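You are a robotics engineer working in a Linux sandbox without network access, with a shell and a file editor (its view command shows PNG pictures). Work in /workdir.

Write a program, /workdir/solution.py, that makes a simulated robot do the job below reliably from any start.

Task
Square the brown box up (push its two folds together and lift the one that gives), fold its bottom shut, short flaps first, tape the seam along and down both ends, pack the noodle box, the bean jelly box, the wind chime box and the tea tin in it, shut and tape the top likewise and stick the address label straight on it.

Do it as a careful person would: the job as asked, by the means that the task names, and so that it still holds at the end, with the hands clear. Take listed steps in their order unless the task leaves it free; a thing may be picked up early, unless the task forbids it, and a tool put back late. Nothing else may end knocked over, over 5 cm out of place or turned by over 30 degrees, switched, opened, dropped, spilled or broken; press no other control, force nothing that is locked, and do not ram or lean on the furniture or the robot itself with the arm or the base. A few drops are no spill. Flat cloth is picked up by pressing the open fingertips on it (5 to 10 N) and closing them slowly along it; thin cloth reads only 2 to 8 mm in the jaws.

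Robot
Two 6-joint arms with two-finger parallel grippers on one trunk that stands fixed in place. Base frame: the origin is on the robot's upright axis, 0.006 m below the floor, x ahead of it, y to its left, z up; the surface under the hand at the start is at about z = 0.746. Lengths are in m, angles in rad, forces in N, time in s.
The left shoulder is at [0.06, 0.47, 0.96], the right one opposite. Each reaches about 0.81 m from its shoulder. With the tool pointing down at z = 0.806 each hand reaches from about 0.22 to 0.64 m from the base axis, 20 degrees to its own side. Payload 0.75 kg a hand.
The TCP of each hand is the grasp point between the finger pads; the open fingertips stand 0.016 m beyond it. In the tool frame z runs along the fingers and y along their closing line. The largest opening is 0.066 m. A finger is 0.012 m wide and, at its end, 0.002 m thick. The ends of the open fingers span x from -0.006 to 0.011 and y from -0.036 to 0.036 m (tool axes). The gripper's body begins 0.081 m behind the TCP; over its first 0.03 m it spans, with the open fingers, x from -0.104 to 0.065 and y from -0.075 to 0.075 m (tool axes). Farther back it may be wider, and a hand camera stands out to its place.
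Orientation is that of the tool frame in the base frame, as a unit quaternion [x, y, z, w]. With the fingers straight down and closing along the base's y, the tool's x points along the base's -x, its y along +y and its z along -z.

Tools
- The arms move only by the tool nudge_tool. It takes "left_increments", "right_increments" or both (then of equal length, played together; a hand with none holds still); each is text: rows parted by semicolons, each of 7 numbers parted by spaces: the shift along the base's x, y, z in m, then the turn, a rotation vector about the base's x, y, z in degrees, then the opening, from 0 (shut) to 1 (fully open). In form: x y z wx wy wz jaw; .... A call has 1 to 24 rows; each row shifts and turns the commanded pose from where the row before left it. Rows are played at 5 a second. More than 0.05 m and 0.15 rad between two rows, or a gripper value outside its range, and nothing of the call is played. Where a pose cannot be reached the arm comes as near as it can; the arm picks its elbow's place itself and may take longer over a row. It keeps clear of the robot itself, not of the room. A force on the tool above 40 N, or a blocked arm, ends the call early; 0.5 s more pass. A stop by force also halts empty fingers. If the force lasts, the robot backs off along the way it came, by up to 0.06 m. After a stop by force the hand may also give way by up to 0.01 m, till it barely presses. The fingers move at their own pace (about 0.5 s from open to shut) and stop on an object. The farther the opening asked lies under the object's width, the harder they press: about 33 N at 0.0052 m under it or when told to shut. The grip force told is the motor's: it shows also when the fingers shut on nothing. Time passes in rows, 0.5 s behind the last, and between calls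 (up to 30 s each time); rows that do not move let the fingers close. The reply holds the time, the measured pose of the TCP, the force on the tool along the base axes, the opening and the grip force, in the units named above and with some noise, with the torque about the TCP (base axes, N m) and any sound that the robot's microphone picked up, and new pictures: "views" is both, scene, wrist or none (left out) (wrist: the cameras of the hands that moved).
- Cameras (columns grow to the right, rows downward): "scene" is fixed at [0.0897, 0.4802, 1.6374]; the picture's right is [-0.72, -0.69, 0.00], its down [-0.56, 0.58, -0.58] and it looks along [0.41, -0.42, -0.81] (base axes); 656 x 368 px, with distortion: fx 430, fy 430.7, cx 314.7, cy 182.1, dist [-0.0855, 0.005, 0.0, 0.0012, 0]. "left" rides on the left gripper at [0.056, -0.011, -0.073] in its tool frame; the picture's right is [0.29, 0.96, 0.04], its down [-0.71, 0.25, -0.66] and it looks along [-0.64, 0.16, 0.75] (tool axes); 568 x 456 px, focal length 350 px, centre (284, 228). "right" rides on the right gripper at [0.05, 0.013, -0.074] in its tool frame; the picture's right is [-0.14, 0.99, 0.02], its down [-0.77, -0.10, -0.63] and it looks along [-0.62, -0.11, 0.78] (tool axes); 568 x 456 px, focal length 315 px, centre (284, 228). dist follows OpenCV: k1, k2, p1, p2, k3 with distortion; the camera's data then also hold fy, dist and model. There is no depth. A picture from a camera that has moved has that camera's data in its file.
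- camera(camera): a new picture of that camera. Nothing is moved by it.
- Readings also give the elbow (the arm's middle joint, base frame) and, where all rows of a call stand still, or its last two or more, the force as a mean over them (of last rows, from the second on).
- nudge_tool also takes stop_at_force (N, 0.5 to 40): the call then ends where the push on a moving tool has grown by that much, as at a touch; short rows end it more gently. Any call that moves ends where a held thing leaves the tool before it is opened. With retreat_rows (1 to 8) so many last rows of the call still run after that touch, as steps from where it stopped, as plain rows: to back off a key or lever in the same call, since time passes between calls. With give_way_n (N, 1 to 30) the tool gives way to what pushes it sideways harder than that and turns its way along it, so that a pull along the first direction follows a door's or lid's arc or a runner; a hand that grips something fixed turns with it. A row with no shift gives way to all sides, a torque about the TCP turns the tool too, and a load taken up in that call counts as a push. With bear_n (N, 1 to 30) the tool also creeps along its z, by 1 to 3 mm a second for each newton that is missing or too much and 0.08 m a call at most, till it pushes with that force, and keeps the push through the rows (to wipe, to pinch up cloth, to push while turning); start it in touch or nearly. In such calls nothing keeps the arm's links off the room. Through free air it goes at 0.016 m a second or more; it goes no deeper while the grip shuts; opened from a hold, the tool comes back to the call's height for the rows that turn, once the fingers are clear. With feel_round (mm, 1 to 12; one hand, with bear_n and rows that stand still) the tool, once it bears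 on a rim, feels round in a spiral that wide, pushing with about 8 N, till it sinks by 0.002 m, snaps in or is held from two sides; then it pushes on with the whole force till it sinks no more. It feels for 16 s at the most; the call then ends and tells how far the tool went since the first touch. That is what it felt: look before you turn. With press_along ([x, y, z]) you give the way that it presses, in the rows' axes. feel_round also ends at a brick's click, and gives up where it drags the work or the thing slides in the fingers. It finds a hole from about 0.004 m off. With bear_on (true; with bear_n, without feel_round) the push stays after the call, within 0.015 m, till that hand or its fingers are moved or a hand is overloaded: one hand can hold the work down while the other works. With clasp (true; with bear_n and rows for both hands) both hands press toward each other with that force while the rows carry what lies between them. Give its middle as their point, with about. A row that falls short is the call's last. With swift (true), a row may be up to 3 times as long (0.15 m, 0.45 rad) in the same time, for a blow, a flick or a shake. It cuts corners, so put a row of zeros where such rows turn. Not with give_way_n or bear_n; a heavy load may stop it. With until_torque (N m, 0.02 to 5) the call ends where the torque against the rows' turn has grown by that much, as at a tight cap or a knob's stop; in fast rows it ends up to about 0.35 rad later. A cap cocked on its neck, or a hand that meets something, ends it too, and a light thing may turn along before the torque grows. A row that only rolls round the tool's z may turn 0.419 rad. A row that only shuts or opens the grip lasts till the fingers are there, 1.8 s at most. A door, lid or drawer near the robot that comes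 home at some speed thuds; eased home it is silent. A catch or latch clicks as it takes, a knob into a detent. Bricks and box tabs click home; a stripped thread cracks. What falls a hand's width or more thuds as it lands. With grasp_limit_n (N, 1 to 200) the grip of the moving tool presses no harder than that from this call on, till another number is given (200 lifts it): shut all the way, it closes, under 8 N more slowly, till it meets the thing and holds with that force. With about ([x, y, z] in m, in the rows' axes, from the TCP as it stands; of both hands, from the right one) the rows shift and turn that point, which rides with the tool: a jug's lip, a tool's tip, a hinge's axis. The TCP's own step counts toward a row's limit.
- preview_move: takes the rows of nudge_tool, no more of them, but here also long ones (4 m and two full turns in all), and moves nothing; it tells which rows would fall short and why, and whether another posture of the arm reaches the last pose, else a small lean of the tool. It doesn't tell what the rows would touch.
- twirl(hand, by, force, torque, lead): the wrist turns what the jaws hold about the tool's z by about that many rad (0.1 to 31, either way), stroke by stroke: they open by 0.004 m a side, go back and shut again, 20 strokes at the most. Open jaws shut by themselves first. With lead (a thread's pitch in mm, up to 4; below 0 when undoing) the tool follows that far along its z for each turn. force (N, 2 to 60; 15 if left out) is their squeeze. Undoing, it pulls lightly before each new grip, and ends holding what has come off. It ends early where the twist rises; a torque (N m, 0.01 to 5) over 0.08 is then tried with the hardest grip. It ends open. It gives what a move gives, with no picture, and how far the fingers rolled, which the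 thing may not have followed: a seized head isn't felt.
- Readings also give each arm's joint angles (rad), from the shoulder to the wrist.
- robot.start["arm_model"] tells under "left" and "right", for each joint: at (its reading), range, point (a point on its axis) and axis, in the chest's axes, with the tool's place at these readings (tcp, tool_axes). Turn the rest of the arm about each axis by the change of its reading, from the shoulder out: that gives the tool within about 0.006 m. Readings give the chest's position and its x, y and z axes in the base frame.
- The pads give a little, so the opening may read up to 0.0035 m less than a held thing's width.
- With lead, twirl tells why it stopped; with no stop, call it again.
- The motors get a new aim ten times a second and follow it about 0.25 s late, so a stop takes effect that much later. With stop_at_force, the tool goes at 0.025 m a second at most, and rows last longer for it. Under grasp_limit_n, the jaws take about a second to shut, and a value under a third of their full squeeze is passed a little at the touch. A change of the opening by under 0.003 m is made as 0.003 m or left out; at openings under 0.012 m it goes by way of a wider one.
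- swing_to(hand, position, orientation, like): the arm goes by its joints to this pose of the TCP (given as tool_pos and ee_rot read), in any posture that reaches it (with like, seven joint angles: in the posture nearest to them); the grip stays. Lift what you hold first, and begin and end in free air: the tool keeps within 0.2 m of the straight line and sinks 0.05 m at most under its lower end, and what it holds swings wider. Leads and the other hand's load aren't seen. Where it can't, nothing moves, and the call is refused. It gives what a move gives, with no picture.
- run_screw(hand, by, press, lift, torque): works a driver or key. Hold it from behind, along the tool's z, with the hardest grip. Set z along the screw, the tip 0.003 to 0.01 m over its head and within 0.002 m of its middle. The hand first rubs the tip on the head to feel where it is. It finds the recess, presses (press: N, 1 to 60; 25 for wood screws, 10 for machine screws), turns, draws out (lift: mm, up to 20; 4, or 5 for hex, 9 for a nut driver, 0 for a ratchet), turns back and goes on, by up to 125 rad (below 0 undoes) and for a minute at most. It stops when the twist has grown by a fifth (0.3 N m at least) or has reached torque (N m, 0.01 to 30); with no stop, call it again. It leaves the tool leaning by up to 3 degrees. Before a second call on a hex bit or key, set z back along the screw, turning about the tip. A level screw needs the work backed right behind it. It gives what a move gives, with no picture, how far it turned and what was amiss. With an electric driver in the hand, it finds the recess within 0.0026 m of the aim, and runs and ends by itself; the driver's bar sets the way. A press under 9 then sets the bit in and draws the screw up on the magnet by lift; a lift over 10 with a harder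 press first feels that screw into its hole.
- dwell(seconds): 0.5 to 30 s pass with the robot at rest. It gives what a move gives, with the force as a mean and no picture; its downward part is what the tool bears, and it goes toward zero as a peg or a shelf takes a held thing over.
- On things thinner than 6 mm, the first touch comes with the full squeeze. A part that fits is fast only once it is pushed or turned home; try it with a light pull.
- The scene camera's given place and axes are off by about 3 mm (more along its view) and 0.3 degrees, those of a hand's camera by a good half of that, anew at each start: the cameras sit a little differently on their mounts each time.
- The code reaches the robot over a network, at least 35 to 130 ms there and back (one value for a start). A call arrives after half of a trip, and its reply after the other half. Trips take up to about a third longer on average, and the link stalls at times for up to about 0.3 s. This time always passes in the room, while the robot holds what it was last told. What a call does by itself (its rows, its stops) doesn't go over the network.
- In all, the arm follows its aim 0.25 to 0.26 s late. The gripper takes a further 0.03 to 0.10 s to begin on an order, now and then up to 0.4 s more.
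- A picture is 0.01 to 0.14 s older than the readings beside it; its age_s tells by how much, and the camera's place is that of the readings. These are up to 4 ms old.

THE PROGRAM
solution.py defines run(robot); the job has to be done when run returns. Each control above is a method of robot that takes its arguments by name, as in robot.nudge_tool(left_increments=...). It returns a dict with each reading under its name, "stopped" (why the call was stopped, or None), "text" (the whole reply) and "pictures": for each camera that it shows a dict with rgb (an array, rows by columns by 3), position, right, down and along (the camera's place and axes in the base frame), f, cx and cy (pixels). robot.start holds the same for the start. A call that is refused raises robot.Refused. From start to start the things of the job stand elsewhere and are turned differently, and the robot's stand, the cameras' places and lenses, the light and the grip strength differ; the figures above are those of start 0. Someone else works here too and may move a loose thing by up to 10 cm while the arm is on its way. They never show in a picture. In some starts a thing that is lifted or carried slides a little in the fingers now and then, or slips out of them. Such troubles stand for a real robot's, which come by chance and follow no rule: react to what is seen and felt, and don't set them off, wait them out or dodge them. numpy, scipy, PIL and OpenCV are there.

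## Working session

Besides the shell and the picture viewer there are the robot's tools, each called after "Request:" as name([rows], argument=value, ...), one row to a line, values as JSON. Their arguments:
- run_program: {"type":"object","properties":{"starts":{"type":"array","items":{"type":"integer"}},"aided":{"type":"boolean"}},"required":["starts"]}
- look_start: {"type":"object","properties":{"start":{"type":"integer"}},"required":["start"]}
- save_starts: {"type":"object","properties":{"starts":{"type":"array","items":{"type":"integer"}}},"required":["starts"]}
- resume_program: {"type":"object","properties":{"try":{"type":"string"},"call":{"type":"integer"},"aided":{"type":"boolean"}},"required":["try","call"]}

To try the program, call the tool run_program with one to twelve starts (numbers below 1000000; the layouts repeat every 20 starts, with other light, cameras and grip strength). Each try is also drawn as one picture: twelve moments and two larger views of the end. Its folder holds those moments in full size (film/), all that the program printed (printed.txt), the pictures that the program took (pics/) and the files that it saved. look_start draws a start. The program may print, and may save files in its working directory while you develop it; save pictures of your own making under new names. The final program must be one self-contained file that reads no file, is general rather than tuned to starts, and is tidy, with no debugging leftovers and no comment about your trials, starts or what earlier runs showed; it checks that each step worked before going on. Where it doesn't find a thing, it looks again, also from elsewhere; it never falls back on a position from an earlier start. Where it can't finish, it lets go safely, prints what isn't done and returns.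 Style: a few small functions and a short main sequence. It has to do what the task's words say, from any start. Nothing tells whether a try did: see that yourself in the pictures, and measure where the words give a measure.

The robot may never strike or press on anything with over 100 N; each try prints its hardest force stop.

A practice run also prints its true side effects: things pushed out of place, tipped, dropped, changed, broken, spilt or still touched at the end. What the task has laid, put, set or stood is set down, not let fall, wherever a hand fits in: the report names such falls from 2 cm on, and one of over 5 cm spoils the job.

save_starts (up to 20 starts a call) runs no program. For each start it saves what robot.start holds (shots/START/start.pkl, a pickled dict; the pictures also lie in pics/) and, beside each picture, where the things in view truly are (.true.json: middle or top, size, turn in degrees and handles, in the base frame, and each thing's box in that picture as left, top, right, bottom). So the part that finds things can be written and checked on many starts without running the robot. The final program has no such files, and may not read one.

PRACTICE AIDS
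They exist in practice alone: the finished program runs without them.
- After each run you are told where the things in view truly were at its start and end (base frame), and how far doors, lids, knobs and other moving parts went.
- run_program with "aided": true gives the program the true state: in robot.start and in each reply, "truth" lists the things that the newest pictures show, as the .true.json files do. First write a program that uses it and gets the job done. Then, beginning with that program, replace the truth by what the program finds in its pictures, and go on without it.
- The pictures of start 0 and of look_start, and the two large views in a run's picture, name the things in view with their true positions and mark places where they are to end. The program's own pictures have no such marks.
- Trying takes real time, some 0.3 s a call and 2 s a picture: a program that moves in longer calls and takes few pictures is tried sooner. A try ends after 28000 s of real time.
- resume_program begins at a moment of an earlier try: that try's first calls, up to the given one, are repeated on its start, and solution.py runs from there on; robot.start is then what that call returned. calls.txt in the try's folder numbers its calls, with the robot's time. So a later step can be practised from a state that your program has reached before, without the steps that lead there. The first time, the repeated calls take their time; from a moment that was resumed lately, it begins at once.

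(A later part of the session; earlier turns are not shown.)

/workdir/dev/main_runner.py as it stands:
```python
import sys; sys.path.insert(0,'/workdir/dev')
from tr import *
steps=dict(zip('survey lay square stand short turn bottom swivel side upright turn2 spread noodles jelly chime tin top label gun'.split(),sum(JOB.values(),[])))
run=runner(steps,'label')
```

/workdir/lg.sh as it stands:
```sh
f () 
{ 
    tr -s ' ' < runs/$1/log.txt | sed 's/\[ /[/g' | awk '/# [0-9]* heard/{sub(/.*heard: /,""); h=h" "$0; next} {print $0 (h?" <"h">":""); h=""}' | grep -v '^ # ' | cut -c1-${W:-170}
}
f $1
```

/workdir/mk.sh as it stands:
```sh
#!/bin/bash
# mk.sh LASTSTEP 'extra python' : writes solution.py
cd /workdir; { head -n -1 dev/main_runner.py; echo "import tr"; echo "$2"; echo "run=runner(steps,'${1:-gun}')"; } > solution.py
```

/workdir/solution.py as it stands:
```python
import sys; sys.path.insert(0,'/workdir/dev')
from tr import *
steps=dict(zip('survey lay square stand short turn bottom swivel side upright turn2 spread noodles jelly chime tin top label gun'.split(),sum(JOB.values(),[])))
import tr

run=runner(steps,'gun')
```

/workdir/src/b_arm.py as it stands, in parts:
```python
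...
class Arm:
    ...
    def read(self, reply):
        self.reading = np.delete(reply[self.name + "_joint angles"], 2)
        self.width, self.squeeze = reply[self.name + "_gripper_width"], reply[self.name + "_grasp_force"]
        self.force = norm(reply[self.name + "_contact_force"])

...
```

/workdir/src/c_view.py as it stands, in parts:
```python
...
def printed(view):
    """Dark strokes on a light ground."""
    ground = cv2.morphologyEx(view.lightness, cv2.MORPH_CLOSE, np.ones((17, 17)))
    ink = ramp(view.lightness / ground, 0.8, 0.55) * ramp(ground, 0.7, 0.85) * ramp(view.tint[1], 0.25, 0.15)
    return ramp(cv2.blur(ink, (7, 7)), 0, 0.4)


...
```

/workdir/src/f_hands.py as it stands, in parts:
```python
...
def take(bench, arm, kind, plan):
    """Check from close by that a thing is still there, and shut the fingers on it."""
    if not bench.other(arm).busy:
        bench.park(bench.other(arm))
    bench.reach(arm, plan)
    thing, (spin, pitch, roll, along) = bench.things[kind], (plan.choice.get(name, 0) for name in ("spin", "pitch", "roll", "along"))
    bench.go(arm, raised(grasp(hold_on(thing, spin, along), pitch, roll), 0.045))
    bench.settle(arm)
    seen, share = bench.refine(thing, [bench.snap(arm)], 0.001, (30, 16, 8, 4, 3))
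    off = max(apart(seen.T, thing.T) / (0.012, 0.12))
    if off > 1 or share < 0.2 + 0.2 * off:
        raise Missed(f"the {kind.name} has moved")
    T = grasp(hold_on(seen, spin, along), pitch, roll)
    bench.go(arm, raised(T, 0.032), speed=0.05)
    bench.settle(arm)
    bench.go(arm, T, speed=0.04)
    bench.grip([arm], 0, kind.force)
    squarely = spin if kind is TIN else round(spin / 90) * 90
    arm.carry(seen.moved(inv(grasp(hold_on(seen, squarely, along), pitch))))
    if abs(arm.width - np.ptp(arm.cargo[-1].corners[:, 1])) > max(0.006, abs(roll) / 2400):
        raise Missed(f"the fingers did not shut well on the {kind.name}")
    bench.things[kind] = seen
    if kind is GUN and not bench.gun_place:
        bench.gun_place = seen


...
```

```bash
cd /workdir && cat src/h_tape.py src/i_label.py; cat dev/tr.py | head -120
```

```text
# ---------------------------------------------------------------- taping

DOWN_ENDS = 0.049  # how far the roller goes down each end
ON_ENDS = 4.5  # how hard it presses there; more would push the box away
CANT = 0.035  # of the roller on the ends, which keeps the gun's side plate off the card


def way_to_lift(bench, gun):
    return bench.right.choose(lambda opening, spin: lifting(bench, gun, spin), bench.loose(GUN), opening=[0.04],
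                              spin=(180, 175, 185, 170, 190))


def held_out(q, bend):
    """A posture in which the hand points level and the gun cannot sag, with the wrist rolled as in q."""
    return vec(0.3, -0.1, 1.6, -1.4, bend, q[5])


def check_gun(bench, from_left=False):
    """See how the gun sits in the fingers, since it may have slid or sagged in them."""
    def held(values):
        return gun.moved(TIP @ slight(values) @ inv(grasp(hold_on(gun, 180), 0) @ TIP))

    def blocks_of(values):
        return [block.moved(arm.at @ held(values).T) for block in (ROLL, HANDLE, ROLLER)]

    arm, gun, views = bench.right, bench.things[GUN], [bench.snap(bench.right)]
    hidden = [views[0].cover([span(arm.at @ TIP, (-0.007, -0.02, -0.024), (0.015, 0.02, 0.021)).corners]) > 0]
    if from_left:
        views.append(bench.snap(bench.left))
        hidden.append(views[1].hidden(bench.carton(), cargo=False))
    result = best_fit(fit(views, blocks_of, vec(0.003, 0, 0, 0, sag, 0), vec(0.008, 0.001, 0.002, 0.01, 0.1, 0.03), GUN.colour, hidden,
                          (40, 20, 10, 5, 3)) for sag in (0, -0.2, -0.45))
    if result.share < 0.3:
        raise Missed("the tape gun does not sit well in the fingers")
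    arm.carry(held(result.values * (1, 0, 1, 0, 1, 0)))


def take_gun(bench):
    """Pick the gun up. Where it lies too far off, or awry after slipping from the fingers, it is first slid to a better place."""
    gun, place = bench.find(GUN), bench.gun_place
    if too_far(bench, gun) > 0.02:
        clear_gun(bench)
    if place and max(apart(gun.T, place.T) / (0.05, 0.15)) > 1:
        slide_gun(bench, [place.T @ inv(bench.things[GUN].T)])
    make_room(bench, gun_lane(bench), GOODS)
    arm, plan = bench.right, way_to_lift(bench, bench.things[GUN])
    take(bench, arm, GUN, plan)
    bench.go(arm, *plan.way[2:], speed=0.06)
    for bend in (1.6, -0.6):
        bench.travel(arm, held_out(arm.goal, bend), [])
    check_gun(bench)


def put_gun(bench):
    arm, plan = bench.right, way_to_lift(bench, bench.gun_place)
    q = arm.follow(plan.way, plan.q)[-1]
    bench.reach(arm, plan._replace(q=held_out(q, -0.6), cost=0))
    for posture in (held_out(q, 1.6), q):
        bench.travel(arm, posture, [])
    bench.go(arm, *(raised(T, 0.008) for T in plan.way[:0:-1]), plan.way[1], speed=0.06)
    release(bench, arm, plan.way[1], plan.opening)
    bench.go(arm, plan.way[0])
    note_gun_moved(bench)


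def hold_beside_seam(bench):
    """Move the left hand from astride the seam to the edge of the box, where the gun can pass it."""
    def way_of(opening, bearing, lean):
        T = tip_at(box.T @ level(-0.01, 0.066, TOP + 0.002, bearing), (0, 0, 0), (-sin(lean), 0, -cos(lean)), -Y)
        return [raised(T, 0.025), T]

    arm, box = bench.left, bench.box
    lane = span(box.T, (-0.4, -0.2, 0), (0.2, 0.045, 0.4))
    plan = arm.choose(way_of, [lane], opening=[0], bearing=(135, 125, 145, 115), lean=(42, 50, 58))
    bench.go(arm, raised(arm.at, 0.025), speed=0.06)
    arm.opening = plan.opening
    bench.travel(arm, plan.q, bench.carton())
    hold_down(bench, plan.way[1])


def twist_under(torque, squeeze):
    """How far the gun's handle turns between the fingers, which it pries apart."""
    twists = np.arange(20)
    return np.interp(torque, squeeze * (0.025 + 0.022 * sin(twists)) / cos(twists) ** 2, twists)


def run_tape(bench):
    """Roll the tape up the far end, along the seam and down the near end, roll back over that end, and part it."""
    def on_box(x, z, side, lean, force, gap=0.0, twist=0.0):
        """The tool pose, the push and the roller's place in the tool frame. The side is 0 on the far end and 90 on top."""
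        outward = vec(cos(side), 0, sin(side))
        middle = vec(x, 0, TOP + z) + (ROLLER.size[0] / 2 + gap) * outward
        roller = box.T @ pointing(middle, -Y - CANT * cos(side) * X, X) @ turn(Z, lean)
        T = roller @ inv(arm.held.T @ ROLLER.T) @ TIP @ turn(Z, twist) @ inv(TIP)
        return T, -force * box.T[:3, :3] @ outward, (inv(T) @ roller)[:3, 3]

    def roll(stages):
        """Go through the stages, and lead on where the tape's drag keeps the roller from the last one."""
        (T, push, point), (before, _, start) = on_box(*stages[-1]), on_box(*stages[-2])
        ahead, lead = unit(apply(T, point) - apply(before, start)), 0.0
        for _ in range(3):
            bench.go(arm, *(shift(lead * ahead) @ arm.pressing(*on_box(*stage)) for stage in stages), speed=0.03)
            lag = (apply(T, point) - apply(arm.at, point)) @ ahead
            if lag < (0.012 if push.any() and ahead[2] < -0.9 else 0.005):
                return
            lead, stages = min(lead + lag, 0.02), stages[-1:]
        if lag > 0.02:
            raise Trouble("the tape gun is stuck")

    def up(lean):
        twist = max(twist_under(0.172 * ON_ENDS, arm.squeeze), 5)
        return [[(END, 0.05, 0, lean, 0, 0.03), (END, -DOWN_ENDS, 0, lean, 0, 0.02), (END, -DOWN_ENDS, 0, lean, 0, 0.008)],
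                [(END, z, 0, lean, ON_ENDS, 0, twist) for z in [-DOWN_ENDS] * 3 + [-0.027, -0.005]],
                [(END, 0, 0, lean, 0), (END, 0.022, 0, lean, 0)]]

    def onto(inset):
        return [(END - inset + 0.007, 0, 90, 2, 0, 0.008), (END - inset, 0, 90, 2, 0, 0.005), (END - inset, 0, 90, 2, 9)]

    def lands(inset):
        """Whether the roller comes down on the top, and not beyond its edge."""
        roll(onto(inset)[:2])
        bench.go(arm, arm.pressing(*on_box(*onto(inset)[2])), speed=0.03)
        height = (inv(box.T) @ arm.at @ arm.held.T @ ROLLER.T)[2, 3] - TOP
        print("landed", height)
        if height < 0.003:
            roll(up(2)[-1])
        return height >= 0.003

    def along(lean):
        twist = -twist_under(0.28 + 0.178 * cos(lean - 11) * ON_ENDS, arm.squeeze)
        return [[(0.03, 0, 90, 3, 11), (-0.03, 0, 90, 12, 11), (-0.075, 0, 90, 24, 10), (0.006 - END, 0, 90, 36, 8)],
                [(0.002 - END, 0, 90, 45, 1), (-END, 0, 135, lean, 0, 0.008), (-END, -0.021, 180, lean, 0, 0.012)],
                [(-END, -0.021, 180, lean, ON_ENDS)] * 2 + [(-END, z, 180, lean, ON_ENDS, 0, twist) for z in (-0.03, -DOWN_ENDS)],
                [(-END, z, 180, lean, ON_ENDS, 0, twist) for z in (-DOWN_ENDS, -0.015)],
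                [(-END, -0.015, 180, lean, 0, 0.02), (-END, 0.08, 180, 30, 0, 0.05)]]

    def way_of(opening, far, near):
        return [arm.pressing(*on_box(*stage)) for stage in sum(up(far) + [onto(0.01)] + along(near), [])]

    arm, box = bench.right, bench.box
    plan = arm.choose(way_of, bench.room(), opening=[0], far=(-3, -10, -20), near=(78, 72, 67, 62, 58, 54))
    bench.reach(arm, plan)
    check_gun(bench, from_left=True)
    for stages in up(plan.choice["far"]):
        roll(stages)
    check_gun(bench, from_left=True)
    if not any(map(lands, (0.012, 0.02, 0.03))):
        raise Trouble("the tape gun does not get onto the box")
    roll([(0.085, 0, 90, 1, 10), (0.075, 0, 90, 0, 11)])
    hold_beside_seam(bench)
    for stages in along(plan.choice["near"]):
        roll(stages)


def is_taped(bench):
    """Whether tape is seen all along the seam and well down both ends."""
    def share(views, points):
        grid = apply(box.T, [points + y * Y for y in (-0.045, -0.008, 0.008, 0.045)])
        colours = np.log([sample(np.where(view.hidden()[..., None], np.nan, cv2.blur(view.rgb, (3, 3))), view.project(grid)) + 9
                          for view in views])
        contrast = np.linalg.norm(colours[:, [1, 2]].mean(1) - colours[:, [0, 3]].mean(1), axis=2)
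        print(np.fmax.reduce(contrast).round(2))
        return np.mean(np.fmax.reduce(contrast) > 0.09)

    box, shares, views = bench.find_box(), [], []
    for arm, side in zip(bench.arms, (-20, 85)):
        end = vec(arm.sign * END, 0, TOP)
        views.append(bench.look(arm, apply(box.T, end * 0.6), side, 40, 0.32))
        shares.append(share(views[-1:], np.linspace(end - 0.014 * Z, end - 0.04 * Z, 8)))
    return min(*shares, share(views, np.linspace((-0.105, 0, TOP), (0.105, 0, TOP), 22))) > 0.93


def tape_seam(bench):
    again(bench, take_gun)
    run_tape(bench)
    bench.go(bench.left, raised(bench.left.at, 0.04))
    bench.left.busy = False
    put_gun(bench)
    if not is_taped(bench):
        raise Trouble("the tape does not lie all along the seam")


# ---------------------------------------------------------------- the label

LABEL_PLACE = level(0, -0.039, TOP, -90)  # on the near flap, along the seam, as the leaflet shows


def on_label(sheet, y, z, pitch, spin):
    """The left hand at the near end of a label, with one finger over it and one under it."""
    return tip_at(sheet, (0, y, z), (0, cos(pitch), -sin(pitch)), spin * Z)


def way_to_label(bench):
    def way_of(opening, pitch, spin):
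        sheet = bench.things[LABEL].T @ SHEET.T
        return [on_label(sheet, y, z, pitch, spin) for y, z in ((-0.08, 0.075), (-0.075, 0.01), (-0.043, -0.002), (-0.06, 0.02), (-0.1, 0.11))]

    return bench.left.choose(way_of, bench.room() + bench.carton() + bench.loose(LABEL), opening=[0.033], pitch=(25, 32, 40), spin=(1, -1))


def take_label(bench):
    bench.find(LABEL)
    arm, plan = bench.left, way_to_label(bench)
    bench.reach(arm, plan)
    bench.go(arm, plan.way[1])
    bench.settle(arm)
    bench.go(arm, plan.way[2], speed=0.04)
    bench.grip([arm], 0)
    bench.go(arm, *plan.way[3:], speed=0.05)
    return plan.choice["spin"]


def label_error(bench, place, slope):
    """How the label lies against its place, with its far end on the box and its near end raised by about that slope."""
    def sheet(values):
        far_end = shift(SHEET.size * Y / 2)
        return [SHEET._replace(T=place @ level(*values[:2], 0.01 * sin(slope), values[2]) @ far_end @ turn(X, -values[3]) @ inv(far_end))]

    for side in (15, -15):
        view = bench.look(bench.right, place[:3, 3], side, 60, 0.3)
        result = fit([view], sheet, vec(0, 0, 0, slope), vec(0.012, 0.012, 10, 0.1 + slope / 10), LABEL.colour, [view.hidden()],
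                     (40, 20, 10, 5, 3))
        if result.share > 0.35:
            return level(*result.values[:2], 0, result.values[2])
    raise Missed("the label is not seen over the box")


def offer_label(bench, place):
    """Bring the label's far end down on its place. The result gives the hand's pose at a point along the label."""
    def hand(y, z):
        return on_label(aim, y, z, 30, spin)

    arm, spin, aim = bench.left, take_label(bench), place
    stages = (-0.05, 0.13), (-0.021, 0.07), (-0.023, 0.055), (-0.03, 0.04), (-0.035, 0.025)
    bench.reach(arm, arm.choose(lambda opening: [hand(*stage) for stage in stages], [], opening=[0]))
    for _ in range(3):
        bench.go(arm, *(hand(*stage) for stage in stages[1:]), speed=0.04)
        error = label_error(bench, place, 18)
        if max(np.abs(vec(*error[:2, 3], yaw_of(error))) / (0.005, 0.012, 2)) < 1:
            return hand
        bench.go(arm, hand(*stages[1]), speed=0.04)
        aim = aim @ inv(error)
    raise Trouble("the label does not come straight")


def stick_label(bench):
    """Hold the label's far end down, draw the fingers off its near end, and press it on all over."""
    def dab(x, y):
        T = tip_at(place, (x, y, 0), (-sin(30), 0, -cos(30)), -Y)
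        return [raised(T, 0.012), T, right.pressing(T, -7 * Z)]

    left, right = bench.arms
    if way_to_label(bench).cost > 1:
        slide_box(bench, bench.box.at(shift(0, -0.09, 0) @ bench.box.T))
    place = bench.box.T @ LABEL_PLACE
    hand = again(bench, offer_label, place)
    above, *down = dab(0, 0.04)
    bench.reach(right, right.choose(lambda opening: [raised(above, 0.05), *down], [], opening=[0]))
    bench.go(right, *down, speed=0.04)
    bench.grip([left], 0.013)
    bench.go(left, hand(-0.047, 0.027), hand(-0.072, 0.03), hand(-0.14, 0.09), speed=0.04)
    for y, x in itertools.product(np.linspace(0.044, -0.044, 5), (-0.02, 0.02)):
        bench.go(right, raised(right.at, 0.01), *dab(x, y), speed=0.05)
    bench.go(right, raised(right.at, 0.05))
    if abs(yaw_of(label_error(bench, bench.find_box().T @ LABEL_PLACE, 0))) > 5:
        raise Trouble("the label is not straight")


"""Wraps the program's functions so that they log against the truth."""
import sys,time; sys.path.insert(0,'/workdir/dev')
import lab; from lab import *
TRUE={'noodle box':('noodle box',90,180),'bean jelly box':('bean jelly box',90,180),'wind chime box':('wind chime box',0,90),'tea tin':('tea tin',0,1e-3),'tape gun':('red tape gun',0,360),'address label':('address label',0,360)}
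def wrapm(owner,name):
    def deco(f):
        old=getattr(owner,name); setattr(owner,name,lambda *a,**k:f(old,*a,**k))
    return deco
def off(b,t):
    n,dy,per=TRUE[t.kind.name]; tr=b.robot.truth.get(n)
    return f"{n.split()[-2]} {np.r_[(t.T[:2,3]-tr['centre'][:2])*1e3,wrap(yaw_of(t.T)-tr['yaw']-dy,per)].round().astype(int)}" if tr else n
def short(c): return ' '.join(f"{k[:4]}={v:.3g}" if np.isscalar(v) else '' for k,v in (c or {}).items())
LAST={}
lab.print=lambda *a,**k: print(*a,**k) if k else log('  >',*[np.round(x,4) if isinstance(x,(float,np.ndarray)) else x for x in a])
@wrapm(lab,'fit')
def _(old,views,blocks_of,guess,doubt,colour,hidden,*a,**k):
    r=old(views,blocks_of,guess,doubt,colour,hidden,*a,**k); LAST.setdefault('fits',[]).append((r,views,blocks_of(r.values),hidden)); return r
def keep(b,tag):
    F=LAST.pop('fits',[])
    if F: r,views,blocks,hidden=max(F,key=lambda f:f[0].share); dump((r,[strip(v) for v in views],blocks,b),'fit_%03d_%s.pkl'%(b.robot.n,tag))
    return [int(f[0].share*100) for f in F]
def strip(v):
    w=View.__new__(View); w.__dict__={k:x for k,x in v.__dict__.items() if k not in('rgb','tint','lightness')}; return w
@wrapm(Bench,'locate')
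def _(old,b,kind,views,near=None,**k):
    LAST.pop('fits',0); t,s=old(b,kind,views,near,**k); log('  locate',off(b,t),'%.2f'%s,'near' if near else '')
    if near or s<.6: keep(b,kind.name.split()[-2])
    return t,s
@wrapm(Bench,'calibrate')
def _(old,b,views):
    r=old(b,views); from data import true_flatbox
    if b.robot.truth: log('  cal',((r.values[:4]-true_flatbox(b.robot.truth))*(1e3,1e3,1e3,1)).round(1),'%.2f'%r.share)
    dump(([strip(v) for v in views],b,b.robot.truth),'scan.pkl'); keep(b,'cal'); return r
@wrapm(Bench,'find_box')
def _(old,b,*a,**k):
    LAST.pop('fits',0); before=b.box
    try: return old(b,*a,**k)
    finally:
        s=f"  box {keep(b,'box')} moved {((b.box.T-before.T)[:2,3]*1e3).round()} {wrap(yaw_of(b.box.T)-yaw_of(before.T)):.0f} c={b.box.corner:.0f} {b.box.upper.round().astype(int)}"
        if b.robot.truth:
            T,c=true_box(b.robot); s+=f" err {((b.box.T-T)[:3,3]*1e3).round()} {wrap(yaw_of(b.box.T)-yaw_of(T),180):.1f} "+flaps_txt(b.robot.truth)
        log(s)
def flaps_txt(T):
    g=lambda n:'%.0f'%T[n]['now'] if n in T else '?'
    return 'c='+g('brown box left wall')+''.join(f" {e[0]}["+' '.join(g(f'brown box {w} {e} flap') for w in('right','back','left','front'))+']' for e in('bottom','top'))
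@wrapm(Motion,'call')
def _(old,m,control,arms=(),**k):
    try: return old(m,control,arms,**k)
    except Trouble as e: log('  !',m.robot.n,str(e)[:150]); raise
PERSIST=True
def logged(step,b):
    try: step(b)
    except Trouble as e: log('RETRY',b.robot.n,repr(e)[:100],'>'.join(f'{x.name}:{x.lineno}' for x in traceback.extract_tb(e.__traceback__) if '/src/' in x.filename)); raise
@wrapm(lab,'tape_seam')
def _(old,b):
    save(b,'shut2' if b.box.lower.min()>45 else 'shut1'); old(b)
@wrapm(lab,'overbend')
def _(old,b,*a):
    save(b,'pushed'); return old(b,*a)
def runner(steps,last=None):
    @guard
    def run(robot):
        if robot.start['clock']<.01:
            spy=Spy(robot); spy.truth={t['name']:t for t in robot.start.get('truth',[])}; b=Bench(spy); todo=list(steps)
        else:
            b,name=load(robot); name=dict(pushed='lay',long='shut1',see='bottom',flip='turn2').get(name,name)
            if name in('shut1','shut2'):
                name='bottom' if name=='shut1' else 'top'; first=[lab.tape_seam]
                persist(b,partial(logged,lambda b:(first.pop() if first else steps[name])(b))); save(b,name)
                if name==last: return
            todo=list(steps)[list(steps).index(name)+1:]
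        for name in todo:
            persist(b,partial(logged,steps[name])) if PERSIST else steps[name](b)
            save(b,name)
            if name=='gun': withdraw(b)
            if name==last: break
    return run
@wrapm(Bench,'reach')
def _(old,b,arm,plan):
    if plan.cost>float(os.environ.get('MIN',.7)) or VERBOSE and plan.cost and plan.way and len(plan.way)>1: log(f'  plan {arm.name} {plan.cost:.2f}',short(plan.choice),why(b,arm,plan))
    return old(b,arm,plan)
VERBOSE=False
def why(b,arm,plan):
    if plan.q is None or not plan.way or plan.cost<.3: return ''
    Q=list(itertools.accumulate(plan.way[1:], lambda near, T: arm.ik(T, near), initial=plan.q)); k=int(np.argmax([arm.strain(q) for q in Q]))
    G=[clearance(arm.hand_points(T,plan.opening),b.room()+[k for k in b.loose() if min(k.gaps(np.array([apply(W,TIP[:3,3]) for W in plan.way])))>0]) for T in plan.way]
    C=[clearance(apply(T,(lambda p:p[p[:,2]<-.03])(hand_skin(round(plan.opening,3)))),b.carton()) for T in plan.way]
    return f"(card {min(C)*1e3:.0f}@{np.argmin(C)} strain {arm.strain(Q[k]):.2f}@{k}/{len(Q)} d={norm(arm.links(Q[k])[1]-arm.shoulder):.3f} q={Q[k].round(1)}; gap {min(G)*1e3:.0f}@{np.argmin(G)})"
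@wrapm(Bench,'refine')
def _(old,b,thing,views,*a):
    if a: LAST.pop('fits',0)
    t,s=old(b,thing,views,*a)
    if a: log('  close',off(b,t),'z%.0f'%((t.T[2,3]-b.robot.truth.get(TRUE[t.kind.name][0],{}).get('foot_top_z',[0])[0])*1e3),keep(b,'close'),'change',((t.T-thing.T)[:2,3]*1e3).round(1))
    return t,s
@wrapm(lab,'slide_gun')
def _(old,b,points):
    T=b.things[GUN].T; log('  slide gun'); old(b,points); log('  by',(b.things[GUN].T-T)[:2,3])
@wrapm(lab,'set_aside')
def _(old,b,k,*r):
    log('  aside' if r else '  bring',k.name[:9],b.things[k].T[:2,3].round(2)); old(b,k,*r); log('  to',b.things[k].T[:2,3].round(2))
@wrapm(lab,'check_gun')
def _(old,b,**k):
    LAST.pop('fits',0)
    try: old(b,**k)
    finally:
        if 'fits' in LAST:
            r=max((f[0] for f in LAST['fits']),key=lambda r:r.share); log('  hold',keep(b,'hold'),(r.values*([1e3]*3+[57.3]*3)).round(1))
TRACE={}   # every, cams, upto: split slow moves and log after each part
def tipof(a,T=BASE): return (apply(inv(T)@a.at,TIP[:3,3])*1e3).round().astype(int)
@wrapm(Motion,'move')
def _(old,m,ways,speed=.1):
    n=len(next(iter(ways.values())))
    if not TRACE or speed>=.1: return old(m,ways,speed)
    k=TRACE.get('every',1)
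    for i in range(0,n,k):
        old(m,{a:w[i:i+k] for a,w in ways.items()},speed); r=m.call('dwell',seconds=.5)
        T,c=true_box(m.robot,TRACE.get('cams',('scene',)))
        if 'show' in TRACE: log(f'   {min(i+k,n)}/{n} #{m.robot.n}',TRACE['show'](m,T,c,r))
        else: log(f'   {min(i+k,n)}/{n} #{m.robot.n}',flaps_txt(m.robot.truth),T[:3,3].round(3),'%.0f'%yaw_of(T),T[2,:3].round(2),*[f"{a.name[0]}{err(a).round().astype(int)}{np.round(r[a.name+'_contact_force']).astype(int)}" for a in ways])
        TRACE['upto']=TRACE.get('upto',99)-1
```

```bash
cd /workdir && sleep 330; cat tmp/dry_all.txt | cut -c1-330; pgrep -f dry.py | wc -l
```

```text
2
```

```bash
cd /workdir; for i in $(seq 1 50); do if pgrep -f dev/dry.py >/dev/null; then sleep 10; else break; fi; done; cat tmp/dry_all.txt | cut -c1-330; pgrep -f dev/dry.py | wc -l
```

```text
0 46 [square]|width +0.0|gun home [11. 16.] 0|width +0.0|width +0.0|[bottom]|width -0.0|gun home [ 5. 24.] 10|[noodles]|width +0.0|[jelly]|width +0.0|[chime]|width +0.0|[tin]|width +0.0|[top]|width -0.0|gun home [ 5. 24.] 10
1 53 [square]|width +0.0|gun home [19. 62.] 0|width +0.0|width -0.0|[bottom]|width -0.0|gun home [19. 62.] 0|[noodles]|width +0.0|[jelly]|width +0.0|[chime]|left 1.09 o66 spin=0 pitc=10 roll=0 alon=0  (card 7@4 s 0.95@3/5 gap 23@4)|width -0.0|[tin]|right 0.77 o581 spin=0 pitc=25 roll=12 alon=0  (card 7@4 s 0.63@3/5 gap 19@4)|wid
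2 52 [lay]|width -0.0|[square]|width +0.0|width -0.0|gun home [-10.  17.] -0|width -0.0|gun home [-4. 37.] -0|[bottom]|width -0.0|gun home [-4. 37.] -0|[noodles]|width -0.0|[jelly]|width +0.0|[chime]|width -0.0|[tin]|width +0.0|[top]|width -0.0|gun home [-4. 37.] -0|[gun]|width -0.0|gun home [-0.  0.] -0
3 92 [lay]|width -0.0|width -0.0|[square]|width +0.0|[bottom]|width -0.0|gun home [-2.  3.] 5|[noodles]|width +0.0|[jelly]|width +0.0|[chime]|width +0.0|[tin]|left 1.52 o597 spin=0 pitc=0 roll=0 alon=0  (card 1@4 s 0.60@3/5 gap 30@4)|width +0.0|[top]|width -0.0|gun home [-2.  3.] 5
4 48 [square]|width +0.0|width +0.0|[bottom]|width -0.0|gun home [-0.  0.] -0|[side]|width +0.0|gun home [20. -2.] -0|[noodles]|width +0.0|[jelly]|width +0.0|[chime]|left 0.73 o66 spin=90 pitc=10 roll=0 alon=0  (card 8@4 s 0.81@3/5 gap 21@0)|width +1.8|[tin]|width +0.1|[top]|width -0.0|gun home [20. -2.] -0
5 61 [lay]|width -0.0|[square]|width -0.0|width -0.0|gun home [38. 32.] -0|[bottom]|width -0.0|gun home [38. 32.] -0|[upright]|left 0.72 o4 spin=1 lean=35 alon=0 (card 10@1 s 0.67@10/11 gap 6@0)|[noodles]|left 0.85 o622 spin=180 pitc=15 roll=-12 alon=0  (card 9@4 s 0.82@3/5 gap 8@1)|width -0.0|[jelly]|width +0.0|[chime]|left 0.8
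6 47 [lay]|width +0.0|[bottom]|width -0.0|gun home [ 0. -0.] -0|[upright]|left 0.80 o4 spin=1 lean=40 alon=0 (card 5@1 s 0.84@10/11 gap 7@0)|[noodles]|width +0.0|[jelly]|width +0.0|[chime]|left 0.94 o66 spin=0 pitc=10 roll=0 alon=0  (card 6@4 s 0.79@3/5 gap 24@4)|width -0.0|[tin]|width +0.1|[top]|width -0.0|gun home [ 0. -0.] -0
7 46 [square]|width +0.0|[bottom]|width -0.0|gun home [-3.  5.] 10|[upright]|left 1.20 o4 spin=1 lean=40 alon=0 (card 5@1 s 0.83@10/11 gap 4@9)|[noodles]|left 0.92 o618 spin=0 pitc=20 roll=12 alon=0  (card 9@4 s 0.57@3/5 )|width +0.0|[jelly]|width +0.0|[chime]|left 0.74 o66 spin=0 pitc=10 roll=0 alon=0  (card 7@4 s 0.78@3/5 gap 
8 44 [square]|width +0.0|[bottom]|width -0.0|gun home [ 1. -3.] -5|[noodles]|left 0.76 o609 spin=0 pitc=20 roll=0 alon=0  (card 7@4 s 0.74@3/5 gap 27@1)|width +0.0|[jelly]|width -0.0|[chime]|left 0.97 o66 spin=0 pitc=10 roll=0 alon=0  (card 8@4 s 0.94@3/5 gap 25@4)|width -0.0|[tin]|right 0.91 o608 spin=30 pitc=25 roll=0 alon=0  
9 52 [square]|width -0.0|gun home [-6. 19.] 0|width +0.0|width +0.0|[bottom]|width -0.0|gun home [11. 10.] 0|width -0.0|gun home [11. 10.] 0|[noodles]|width +0.0|[jelly]|width +0.0|[chime]|left 0.79 o66 spin=0 pitc=10 roll=0 alon=0  (card 9@4 s 0.89@3/5 gap 16@1)|width +0.0|[tin]|width +0.0|[top]|width -0.0|gun home [11. 10.] 0
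10 40 [square]|width +0.0|[bottom]|right 0.75 o4 spin=190 ( s 0.96@3/7 gap 6@1)|width -0.0|gun home [ 2. -6.] -10|[noodles]|width -0.0|[jelly]|width +0.0|[chime]|left 0.80 o66 spin=0 pitc=10 roll=0 alon=0  (card 9@4 s 0.88@3/5 gap 24@4)|width -0.0|[tin]|width +0.0|[top]|width -0.0|gun home [ 3. -9.] -15|[gun]|width -0.0|gun home
11 48 [square]|width -0.0|gun home [12. 79.] -0|width +0.0|width +0.0|[bottom]|width -0.0|gun home [12. 79.] -0|[noodles]|width +0.0|[jelly]|width +0.0|[chime]|width -0.0|[tin]|width -0.0|[top]|width -0.0|gun home [12. 79.] -0|[label]|left 1.03 o33 pitc=40 spin=1 ( s 1.11@4/5 gap 11@2)|[gun]|width -0.0|gun home [-0.  0.] 0
12 42 [square]|width +0.0|[bottom]|width -0.0|gun home [0. 0.] -0|[noodles]|left 0.83 o564 spin=180 pitc=20 roll=12 alon=0  (card 7@4 s 0.59@3/5 )|width -0.0|[jelly]|left 0.70 o503 spin=0 pitc=20 roll=-12 alon=0  (card 12@4 s 0.89@1/5 gap 3@4)|width +0.0|[chime]|width -0.0|[tin]|width +0.1|[top]|width -0.0|gun home [0. 0.] -0
13 50 [square]|width -0.0|gun home [-7. 19.] -0|width +0.0|width +0.0|[bottom]|width -0.0|gun home [-7. 19.] -0|[noodles]|width +0.0|[jelly]|width +0.0|[chime]|width -0.0|[tin]|width +0.0|[top]|width -0.0|gun home [-7. 19.] -0
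14 57 [lay]|width -0.0|[square]|width +0.0|[bottom]|width -0.0|gun home [ 40. -86.] 0|width -0.0|gun home [ 40. -86.] 0|[noodles]|left 1.02 o63 spin=180 pitc=25 roll=0 alon=0  (card 6@4 s 0.76@3/5 gap 6@1)|width -0.0|[jelly]|left 0.72 o519 spin=0 pitc=25 roll=0 alon=0  (card 10@4 s 0.84@3/5 gap 4@4)|width +0.0|[chime]|left 1.55 
15 50 [square]|width +0.0|gun home [27. 23.] 0|width +0.0|width +0.0|[bottom]|width -0.0|gun home [27. 23.] 0|[noodles]|width -0.0|[jelly]|width +0.0|[chime]|left 0.91 o66 spin=90 pitc=10 roll=0 alon=0  (card 6@4 s 0.81@3/5 gap 24@4)|width +1.6|[tin]|width +0.0|[top]|width -0.0|gun home [27. 23.] 0|[gun]|width +0.0|gun home [-0.
16 49 [square]|width +0.0|[bottom]|width -0.0|gun home [0. 0.] 0|[noodles]|left 0.75 o603 spin=180 pitc=20 roll=-12 alon=0  (card 9@4 s 0.80@3/5 gap 20@1)|width -0.0|[jelly]|width +0.0|[chime]|left 0.93 o66 spin=0 pitc=10 roll=0 alon=0  (card 9@4 s 1.00@3/5 gap 23@4)|width -0.0|[tin]|right 0.92 o604 spin=0 pitc=25 roll=0 alon=0 
17 78 [lay]|left 0.86 o587 spin=0 pitc=45 roll=0 alon=-0.033  (card 12@1 s 0.88@1/5 gap 16@1)|width +0.0|[square]|width +0.0|width +0.0|width +0.0|[bottom]|width -0.0|gun home [-0.  0.] 0|[noodles]|width -0.0|[jelly]|width -0.0|[chime]|left 0.79 o66 spin=0 pitc=10 roll=0 alon=0  (card 7@4 s 0.80@3/5 gap 21@4)|width -0.0|[tin]|wi
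18 64 [square]|width +0.0|width +0.0|[bottom]|width -0.0|gun home [0. 0.] 0|[noodles]|width +0.0|[jelly]|width +0.0|[chime]|width +0.0|[tin]|left 1.04 o588 spin=0 pitc=0 roll=0 alon=0  (card 3@4 s 0.51@3/5 gap 30@4)|width +0.0|[top]|left 0.88 o66 (card 7@13 s 0.22@13/14 gap 3@13)|right 0.94 o66 (card -1@13 s 0.52@0/14 gap 4@13)|
19 39 [square]|width +0.0|[bottom]|width -0.0|gun home [ 1. -3.] -5|[upright]|left 1.00 o4 spin=1 lean=45 alon=0 (card 2@1 s 1.06@10/11 gap 12@0)|[noodles]|width +0.0|[jelly]|width +0.0|[chime]|width +0.0|[tin]|width +0.0|[top]|width -0.0|gun home [ 1. -3.] -5
0
```

```bash
cd /workdir && grep -n -i "FAIL\|Trouble\|Error\|cannot\|no room\|no clear" tmp/d0.txt tmp/d1.txt | cut -c1-200; grep -o "\(left\|right\) [1-9]\.[0-9]* [^|]*" tmp/d0.txt tmp/d1.txt | sed 's/ q=\[[^]]*\];//' | cut -c1-160; grep -n "except" dev/dry.py
```

```text
tmp/d0.txt:left 1.09 open=0.066 spin=0 pitc=10 roll=0 alon=0  (card 7@4 strain 0.95@3/5 d=0.571 gap 23@4) 
tmp/d0.txt:left 1.52 open=0.0597 spin=0 pitc=0 roll=0 alon=0  (card 1@4 strain 0.60@3/5 d=0.545 gap 30@4) 
tmp/d0.txt:left 1.20 open=0.04 spin=1 lean=40 alon=0 (card 5@1 strain 0.83@10/11 d=0.562 gap 4@9) 
tmp/d1.txt:left 1.03 open=0.033 pitc=40 spin=1 (card 30@0 strain 1.11@4/5 d=0.215 gap 11@2) 
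tmp/d1.txt:left 1.02 open=0.063 spin=180 pitc=25 roll=0 alon=0  (card 6@4 strain 0.76@3/5 d=0.557 gap 6@1) 
tmp/d1.txt:left 1.55 open=0.066 spin=0 pitc=10 roll=0 alon=0  (card 8@4 strain 1.18@3/5 d=0.589 gap 24@4) 
tmp/d1.txt:right 1.21 open=0.0596 spin=0 pitc=25 roll=0 alon=0  (card 6@4 strain 0.91@3/5 d=0.568 gap 11@0) 
tmp/d1.txt:left 1.04 open=0.0588 spin=0 pitc=0 roll=0 alon=0  (card 3@4 strain 0.51@3/5 d=0.538 gap 30@4) 
tmp/d1.txt:left 1.00 open=0.04 spin=1 lean=45 alon=0 (card 2@1 strain 1.06@10/11 d=0.579 gap 12@0) 
51:    except Exception as e: OUT.append(f'FAIL [{name}] {e} @'+'>'.join(x.name for x in traceback.extract_tb(e.__traceback__) if '/src/' in x.filename))
```

```bash
cd /workdir && ./mk.sh bottom 'tr.VERBOSE=True' && tail -5 solution.py && tail -12 dev/tr.py
```

```text
from tr import *
steps=dict(zip('survey lay square stand short turn bottom swivel side upright turn2 spread noodles jelly chime tin top label gun'.split(),sum(JOB.values(),[])))
import tr
tr.VERBOSE=True
run=runner(steps,'bottom')
    if tight: log('  tight',a.name,'>'.join(x.name for x in traceback.extract_stack() if '/src/' in x.filename and 'b_arm' not in x.filename and x.name not in('reach','persist')))
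    return old(a,q,blocks,tight)
@wrapm(lab,'note_gun_moved')
def _(old,b):
    old(b); log('  gun home',(b.gun_home[:2,3]*1e3).round(),'%.0f'%yaw_of(b.gun_home))
@wrapm(Bench,'locate_leaning')
def _(old,b,near,views):
    t,s=old(b,near,views); log('  leaning',t.kind.name,apply(t.T,(0,0,.029)).round(3),'yaw %.0f tilt %.0f share %.2f'%(yaw_of(t.T),np.degrees(np.arccos(t.T[2,2])),s),thing(b.robot,TRUE[t.kind.name][0])); return t,s
@wrapm(Arm,'carry')
def _(old,a,thing=None):
    old(a,thing)
    if thing and sys._getframe(2).f_code.co_name=='take': log('  width %+.1f'%((a.width-np.ptp(a.cargo[-1].corners[:,1]))*1e3))
```

Request:
resume_program(try="173_start62", call=377, aided=true)

```text
start 62: the program ran to its end; ended at 1345 s after 356 calls; force stops 0; side effects: none; picture: runs/179_start62/film.png
truly, at the start (base frame, m): brown box middle [0.487, -0.015, 0.735], turned -111.0 degrees; noodle box middle [0.429, 0.162, 0.75], turned -95.0 degrees; brown box inside top [0.446, 0.001, 0.817], turned -111.0 degrees; bean jelly box middle [0.382, 0.294, 0.749], turned 29.0 degrees; wind chime box middle [0.638, 0.335, 0.762], turned 141.0 degrees; tea tin middle [0.292, -0.268, 0.768], turned -104.0 degrees; address label middle [0.606, 0.189, 0.808], turned -100.0 degrees; brown box back bottom flap middle [0.345, -0.132, 0.745], turned to 0.0 degrees (shut 90.0, open 0.0); brown box back wall middle [0.431, -0.164, 0.745], turned to 178.0 degrees (shut 90.0, open 0.0); brown box front bottom flap middle [0.402, 0.017, 0.735], turned to 0.0 degrees (shut 90.0, open 0.0); brown box right wall middle [0.418, -0.197, 0.738], turned to 2.0 degrees (shut 90.0, open 0.0); brown box left bottom flap middle [0.418, 0.049, 0.742], turned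 to 0.0 degrees (shut 90.0, open 0.0); brown box left wall middle [0.5, 0.018, 0.742], turned to 2.0 degrees (shut 90.0, open 0.0); brown box back top flap middle [0.516, -0.197, 0.745], turned to 0.0 degrees (shut 90.0, open 0.0); brown box right top flap middle [0.5, -0.228, 0.738], turned to -0.0 degrees (shut 90.0, open 0.0); brown box front top flap middle [0.573, -0.047, 0.735], turned to 0.0 degrees (shut 90.0, open 0.0)
truly, at the end (base frame, m): brown box middle [0.411, -0.114, 0.865], turned -25.0 degrees; noodle box middle [0.494, 0.267, 0.75], turned 173.0 degrees; brown box inside top [0.445, -0.039, 0.909], turned -25.0 degrees; bean jelly box middle [0.382, 0.294, 0.749], turned 29.0 degrees; wind chime box middle [0.638, 0.335, 0.762], turned 141.0 degrees; tea tin middle [0.36, -0.481, 0.768], turned -50.0 degrees; address label middle [0.606, 0.189, 0.808], turned -100.0 degrees; brown box right bottom flap middle [0.511, -0.071, 0.912], turned to 90.0 degrees (shut 90.0, open 0.0); brown box left bottom flap middle [0.374, -0.005, 0.912], turned to 90.0 degrees (shut 90.0, open 0.0); brown box right wall middle [0.549, -0.086, 0.865], turned to 92.1 degrees (shut 90.0, open 0.0); brown box left wall middle [0.337, 0.011, 0.865], turned to 92.1 degrees (shut 90.0, open 0.0); brown box front bottom flap middle [0.428, -0.077, 0.915], turned to 90.2 degrees (shut 90.0, open 0.0); brown box back bottom flap middle [0.457, 0.001, 0.915], turned to 90.3 degrees (shut 90.0, open 0.0); brown box right top flap middle [0.548, -0.086, 0.777], turned to 1.1 degrees (shut 90.0, open 0.0); brown box front top flap middle [0.412, -0.113, 0.773], turned to 0.4 degrees (shut 90.0, open 0.0); brown box back wall middle [0.474, 0.038, 0.865], turned to 87.9 degrees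 (shut 90.0, open 0.0)
truly, parts that move: brown box back bottom flap turns from 90 (shut) to 0 (open) degrees: 0 at the start, 0 to 90.3 on the way, 90.3 at the end; brown box back wall turns from 90 (shut) to 0 (open) degrees: 178 at the start, 87.7 to 178 on the way, 87.9 at the end; brown box front bottom flap turns from 90 (shut) to 0 (open) degrees: 0 at the start, 0 to 90.3 on the way, 90.2 at the end; brown box right wall turns from 90 (shut) to 0 (open) degrees: 2 at the start, 2 to 92.3 on the way, 92.1 at the end; brown box left bottom flap turns from 90 (shut) to 0 (open) degrees: 0 at the start, 0 to 90.2 on the way, 90 at the end; brown box left wall turns from 90 (shut) to 0 (open) degrees: 2 at the start, 2 to 92.3 on the way, 92.1 at the end; brown box back top flap turns from 90 (shut) to 0 (open) degrees: 0 at the start, 0 to 1 on the way, 1 at the end; brown box right top flap turns from 90 (shut) to 0 (open) degrees: -0 at the start, -0 to 1.2 on the way, 1.1 at the end
```

```bash
cd /workdir && W=200 ./lg.sh 179_start62 | cut -c1-2500
```

```text
CKPT shut1 179_start62 378 t=729
 locate tape [-338 -339 -177] 0.05 near
 locate tape [-349 -280 143] 0.09 near
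 locate tape [-237 -212 114] 0.00 near
 close tape [-79 -232 -108] z76 [14] change [35.5 -3.9]
 leaning tape gun [0.633 -0.374 0.834] yaw -12 tilt 32 share 0.15 {'centre': [0.697, -0.142, 0.762], 'yaw': 96.0, 'tilt': 0, 'handles': [[0.724, -0.233, 0.762]], 'size': [0.307, 0.125, 0.058]}
 locate tape [0 -3 -1] 0.66 
 locate tape [-1 -2 -1] 0.65 near
 locate tape [-1 -2 -1] 0.66 near
 slide gun
 plan right 1.81 open=0.046 spin=180 pitc=-10 roll=32 alon=-0.05 (card 30@0 strain 1.15@1/5 d=0.586 q=[0.3 1.2 0.7 0.1 0.7 1.7]; gap 4@1)
 close tape [-1 -3 -1] z1 [34] change [0.1 -0.3]
 width +14.1
 locate tape [0 -2 -1] 0.67 near
 locate tape [0 -3 -1] 0.69 near
 slide gun
 plan right 1.38 open=0.046 spin=180 pitc=-10 roll=32 alon=-0.05 (card 30@0 strain 1.11@1/5 d=0.583 q=[0.3 1.1 0.7 0.1 0.7 1.7]; gap 7@1)
 close tape [0 -8 -1] z1 [34] change [0.5 -5.3]
 width +14.1
 locate tape [-1 -3 -1] 0.69 near
 locate tape [-1 -3 -1] 0.67 near
 slide gun
 plan right 0.97 open=0.046 spin=180 pitc=-20 roll=32 alon=-0.05 (card 30@0 strain 1.02@1/5 d=0.576 q=[0.3 1.1 0.8 0.4 0.6 1.4]; gap 10@1)
 close tape [0 -2 -1] z1 [37] change [0.6 1.7]
 width +14.9
 locate tape [-1 -2 -1] 0.64 near
 locate tape [-1 -3 0] 0.66 near
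 slide gun
 plan right 0.74 open=0.046 spin=180 pitc=-20 roll=32 alon=-0.05 (card 30@0 strain 0.96@1/5 d=0.572 q=[0.3 1.1 0.9 0.4 0.6 1.5]; gap 13@1)
 close tape [-1 -2 -1] z1 [36] change [0.3 0.9]
 width +14.8
RETRY 499 Missed('the fingers did not shut well on the tape gun') tape_seam:174>again:85>take_gun:42>clear_gun:194>slide_gun:180>transfer:125>take:58
 box [90] moved [-3. 0.] -0 c=93 [90 54 89 52] err [-4. -0. 1.] -1.0 c=92 b[89 53 89 53] t[1 0 -0 1]
 locate noodle [2 -4 -1] 0.77 
 locate jelly [1 -3 -1] 0.89 
 locate chime [2 -7 0] 0.89 
 locate tea [-9 0 0] 0.82 
 locate tape [-2 -2 -1] 0.52 
 locate address [0 -6 -1] 0.63 
 plan left 0.05 open=0.046 
 plan right 0.04 open=0.046 
 > hold [0. -0.002 -0.001]
 box [89] moved [8. -4.] 3 c=92 [90 89 90 90] err [-4. -1. 1.] -0.8 c=92 b[90 90 90 90] t[1 0 -0 1]
CKPT shut1 179_start62 567 t=1012
 locate tape [0 -3 0] 0.62 near
 locate tape [0 -3 -1] 0.62 near
 slide gun
 plan right 0.62 open=0.046 spin=180 pitc=-20 roll=32 alon=-0.05 (card 30@0 strain 0.90@1/5 d=0.568 q=[0.3 1.1 0.9 0.4 0.6 1.5]; gap 16@1)
 close tape [-1 -2 0] z1 [34] change [-0.4 1. ]
 width +15.0
 locate tape [-2 -3 -2] 0.62 near
 locate tape [-2 -2 -1] 0.61 near
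 slide gun
 plan right 0.54 open=0.046 spin=180 pitc=-20 roll=32 alon=-0.05 (card 30@0 strain 0.85@1/5 d=0.564 q=[0.3 1.1 0.9 0.4 0.5 1.5]; gap 19@1)
 close tape [-1 -2 -1] z1 [37] change [-0. 1.4]
 width +13.8
 locate tape [-4 -3 -2] 0.62 near
 locate tape [-3 -3 -2] 0.61 near
 slide gun
 plan right 1.25 open=0.046 spin=180 pitc=-30 roll=22 alon=-0.05 (card 30@0 strain 1.15@1/5 d=0.586 q=[0.2 1.2 0.7 0.6 0.8 1.4]; gap 19@1)
 close tape [0 -5 -1] z1 [40] change [0.3 -1.8]
 width +2.6
 locate tape [-3 -2 -1] 0.61 near
 gun home [-211. 87.] -119
 by [-0.095 -0.093]
 slide gun
 plan right 0.15 open=0.046 spin=0 pitc=10 roll=-12 alon=0 
 close tape [-3 2 -1] z1 [50] change [-0.2 4. ]
 width +5.0
 locate tape [-4 -1 -1] 0.48 near
 gun home [1. 29.] -4
 by [-0.102 -0.232]
 plan right 0.02 open=0.04 spin=180 
 close tape [-9 0 -1] z1 [53] change [-5. 1.1]
 width +2.3
 hold [57, 59, 21] [3.6 -0.6 -3.1 0.3 0.3 -0.6]
 plan right 0.47 open=0 far=-3 near=78 (card 30@0 strain 0.84@0/28 d=0.521 q=[0.3 0.5 1.3 -1.4 -0.8 1.4]; gap 30@0)
 hold [57, 24, 7] [1.2 0.5 -3. -0.5 7.6 -1.2]
 hold [44, 20, 15] [2.7 -0.6 -3.5 -0.2 4.8 -1.4] < rip, rip>
 > landed 0.0112 < rip>
 > hold [0.003 0. 0. ] < rip rip>
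 locate tape [-4 -1 -1] 0.47 near < rip, rip rip, rip, rip rip, rip rip, rip rip snap>
 gun home [0. 28.] -4
 box [86] moved [4. -3.] 1 c=92 [90 89 90 90] err [-4. -2. 1.] -0.9 c=92 b[90 90 90 90] t[1 1 -0 0]
 > [0.81 0.76 0.74 0.71 0.68 0.74 0.71 0.7 ]
 > [0.12 0.12 0.12 0.13 0.13 0.13 0.14 0.14]
 > [0.65 0.65 0.64 0.66 0.67 0.66 0.62 0.64 0.64 0.65 0.62 0.64 0.62 0.64 0.63 0.6 0.61 0.61 0.59 0.6 0.6 0.74]
CKPT bottom 179_start62 733 t=1345
```

```bash
cd /workdir && sed -i 's|abs(roll) / 2400|abs(roll) / 1800|' src/f_hands.py && grep -n "1800" src/f_hands.py && python3 - <<'E'
import glob,re
rows=[]
for f in sorted(glob.glob('runs/1[5-7]*/printed.txt')):
    t=open(f).read()
    m=re.findall(r'> \[([0-9. \n]+)\]',t)
    v=[[float(x) for x in s.split()] for s in m]
    v=[x for x in v if len(x) in (8,22)]
    if v: rows.append((f.split('/')[1],[min(x) if len(x)==8 else sorted(x)[1] for x in v]))
for r in rows: print(r[0],*r[1],end=' | ')
E
cat st.sh; cat lg.sh
```

```text
57:    if abs(arm.width - np.ptp(arm.cargo[-1].corners[:, 1])) > max(0.006, abs(roll) / 1800):
#!/bin/bash
# status of each start in a run
cd /workdir; N=${1:-$(ls runs | tail -1 | cut -c1-3)}
for d in $(ls -dv runs/${N}_*); do echo "== $(basename $d) $(grep CKPT $d/log.txt | tail -1 | cut -d' ' -f2,4,5) $(grep -o 'heard.*' $d/log.txt | grep -o '[a-z]*' | grep -v 'heard\|rip' | sort | uniq -c | tr -s ' \n' ' ') !$(grep -c '^  !' $d/log.txt)"
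grep -v '^  # \|^  > \[' $d/log.txt | grep -m${M:-2} -B${T:-2} '^RETRY\|^FAIL' | tr -s ' ' | sed 's/a move was cut short: //; s/(the readings are from after the stop)//; s/\[ /[/g' | cut -c1-${W:-230}; grep ^FAIL $d/log.txt | cut -c1-100; done
f () 
{ 
    tr -s ' ' < runs/$1/log.txt | sed 's/\[ /[/g' | awk '/# [0-9]* heard/{sub(/.*heard: /,""); h=h" "$0; next} {print $0 (h?" <"h">":""); h=""}' | grep -v '^ # ' | cut -c1-${W:-170}
}
f $1
```

```bash
cd /workdir; grep -c "1800" src/f_hands.py; python3 - <<'E'
import glob,re
rows=[]
for f in sorted(glob.glob('runs/1[5-7]*/log.txt')):
    t=open(f).read()
    m=re.findall(r'> \[([0-9. \n]+)\]',t)
    v=[[float(x) for x in s.split()] for s in m]
    v=[x for x in v if len(x) in (8,22)]
    if v: rows.append((f.split('/')[1],[int(100*(min(x) if len(x)==8 else sorted(x)[1])) for x in v]))
for r in rows: print(r[0].replace('_start','/'),*r[1],end=' | ')
E
```

```text
1
153/15 27 20 66 30 13 64 | 153/16 56 13 50 | 153/17 55 14 52 39 13 53 | 153/18 2 24 50 2 37 50 | 153/19 33 15 61 37 20 62 | 159/24 75 15 67 40 14 68 | 159/25 5 12 63 1 12 65 1 13 65 | 159/34 3 17 67 81 19 66 81 16 65 | 159/36 59 13 49 | 159/38 64 13 63 22 14 63 | 161/25 2 12 66 | 162/25 31 13 65 | 163/22 52 13 54 22 13 53 | 163/26 21 23 59 15 23 57 | 163/27 30 17 65 40 19 64 | 163/36 54 12 48 26 18 48 | 165/20 41 13 54 16 16 61 | 165/21 76 12 69 40 11 72 | 165/23 62 11 56 57 13 59 | 165/28 63 12 61 30 12 63 | 165/29 62 22 55 15 15 52 | 165/30 73 14 65 44 18 65 | 166/32 47 17 55 16 22 54 | 166/33 33 17 62 16 13 62 | 166/35 36 17 88 47 18 89 | 166/37 85 13 77 47 13 76 | 169/24 73 15 65 47 14 68 | 169/31 32 14 68 19 14 68 | 169/39 28 15 63 31 16 66 | 169/54 76 23 63 68 14 62 | 169/58 59 17 61 28 18 59 | 170/60 64 14 66 19 17 65 | 170/61 77 15 66 26 16 64 | 170/63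 87 11 73 65 16 73 | 170/65 36 12 55 | 170/66 26 16 63 17 18 62 | 178/62 72 11 60 | 179/62 68 12 60 | 
```

```bash
cd /workdir && sed -i 's|np.fmax.reduce(contrast) > 0.09|np.fmax.reduce(contrast) > 0.08|' src/h_tape.py && cp -r src old/src_180 && ./mk.sh gun
```

```text
(no output)
```

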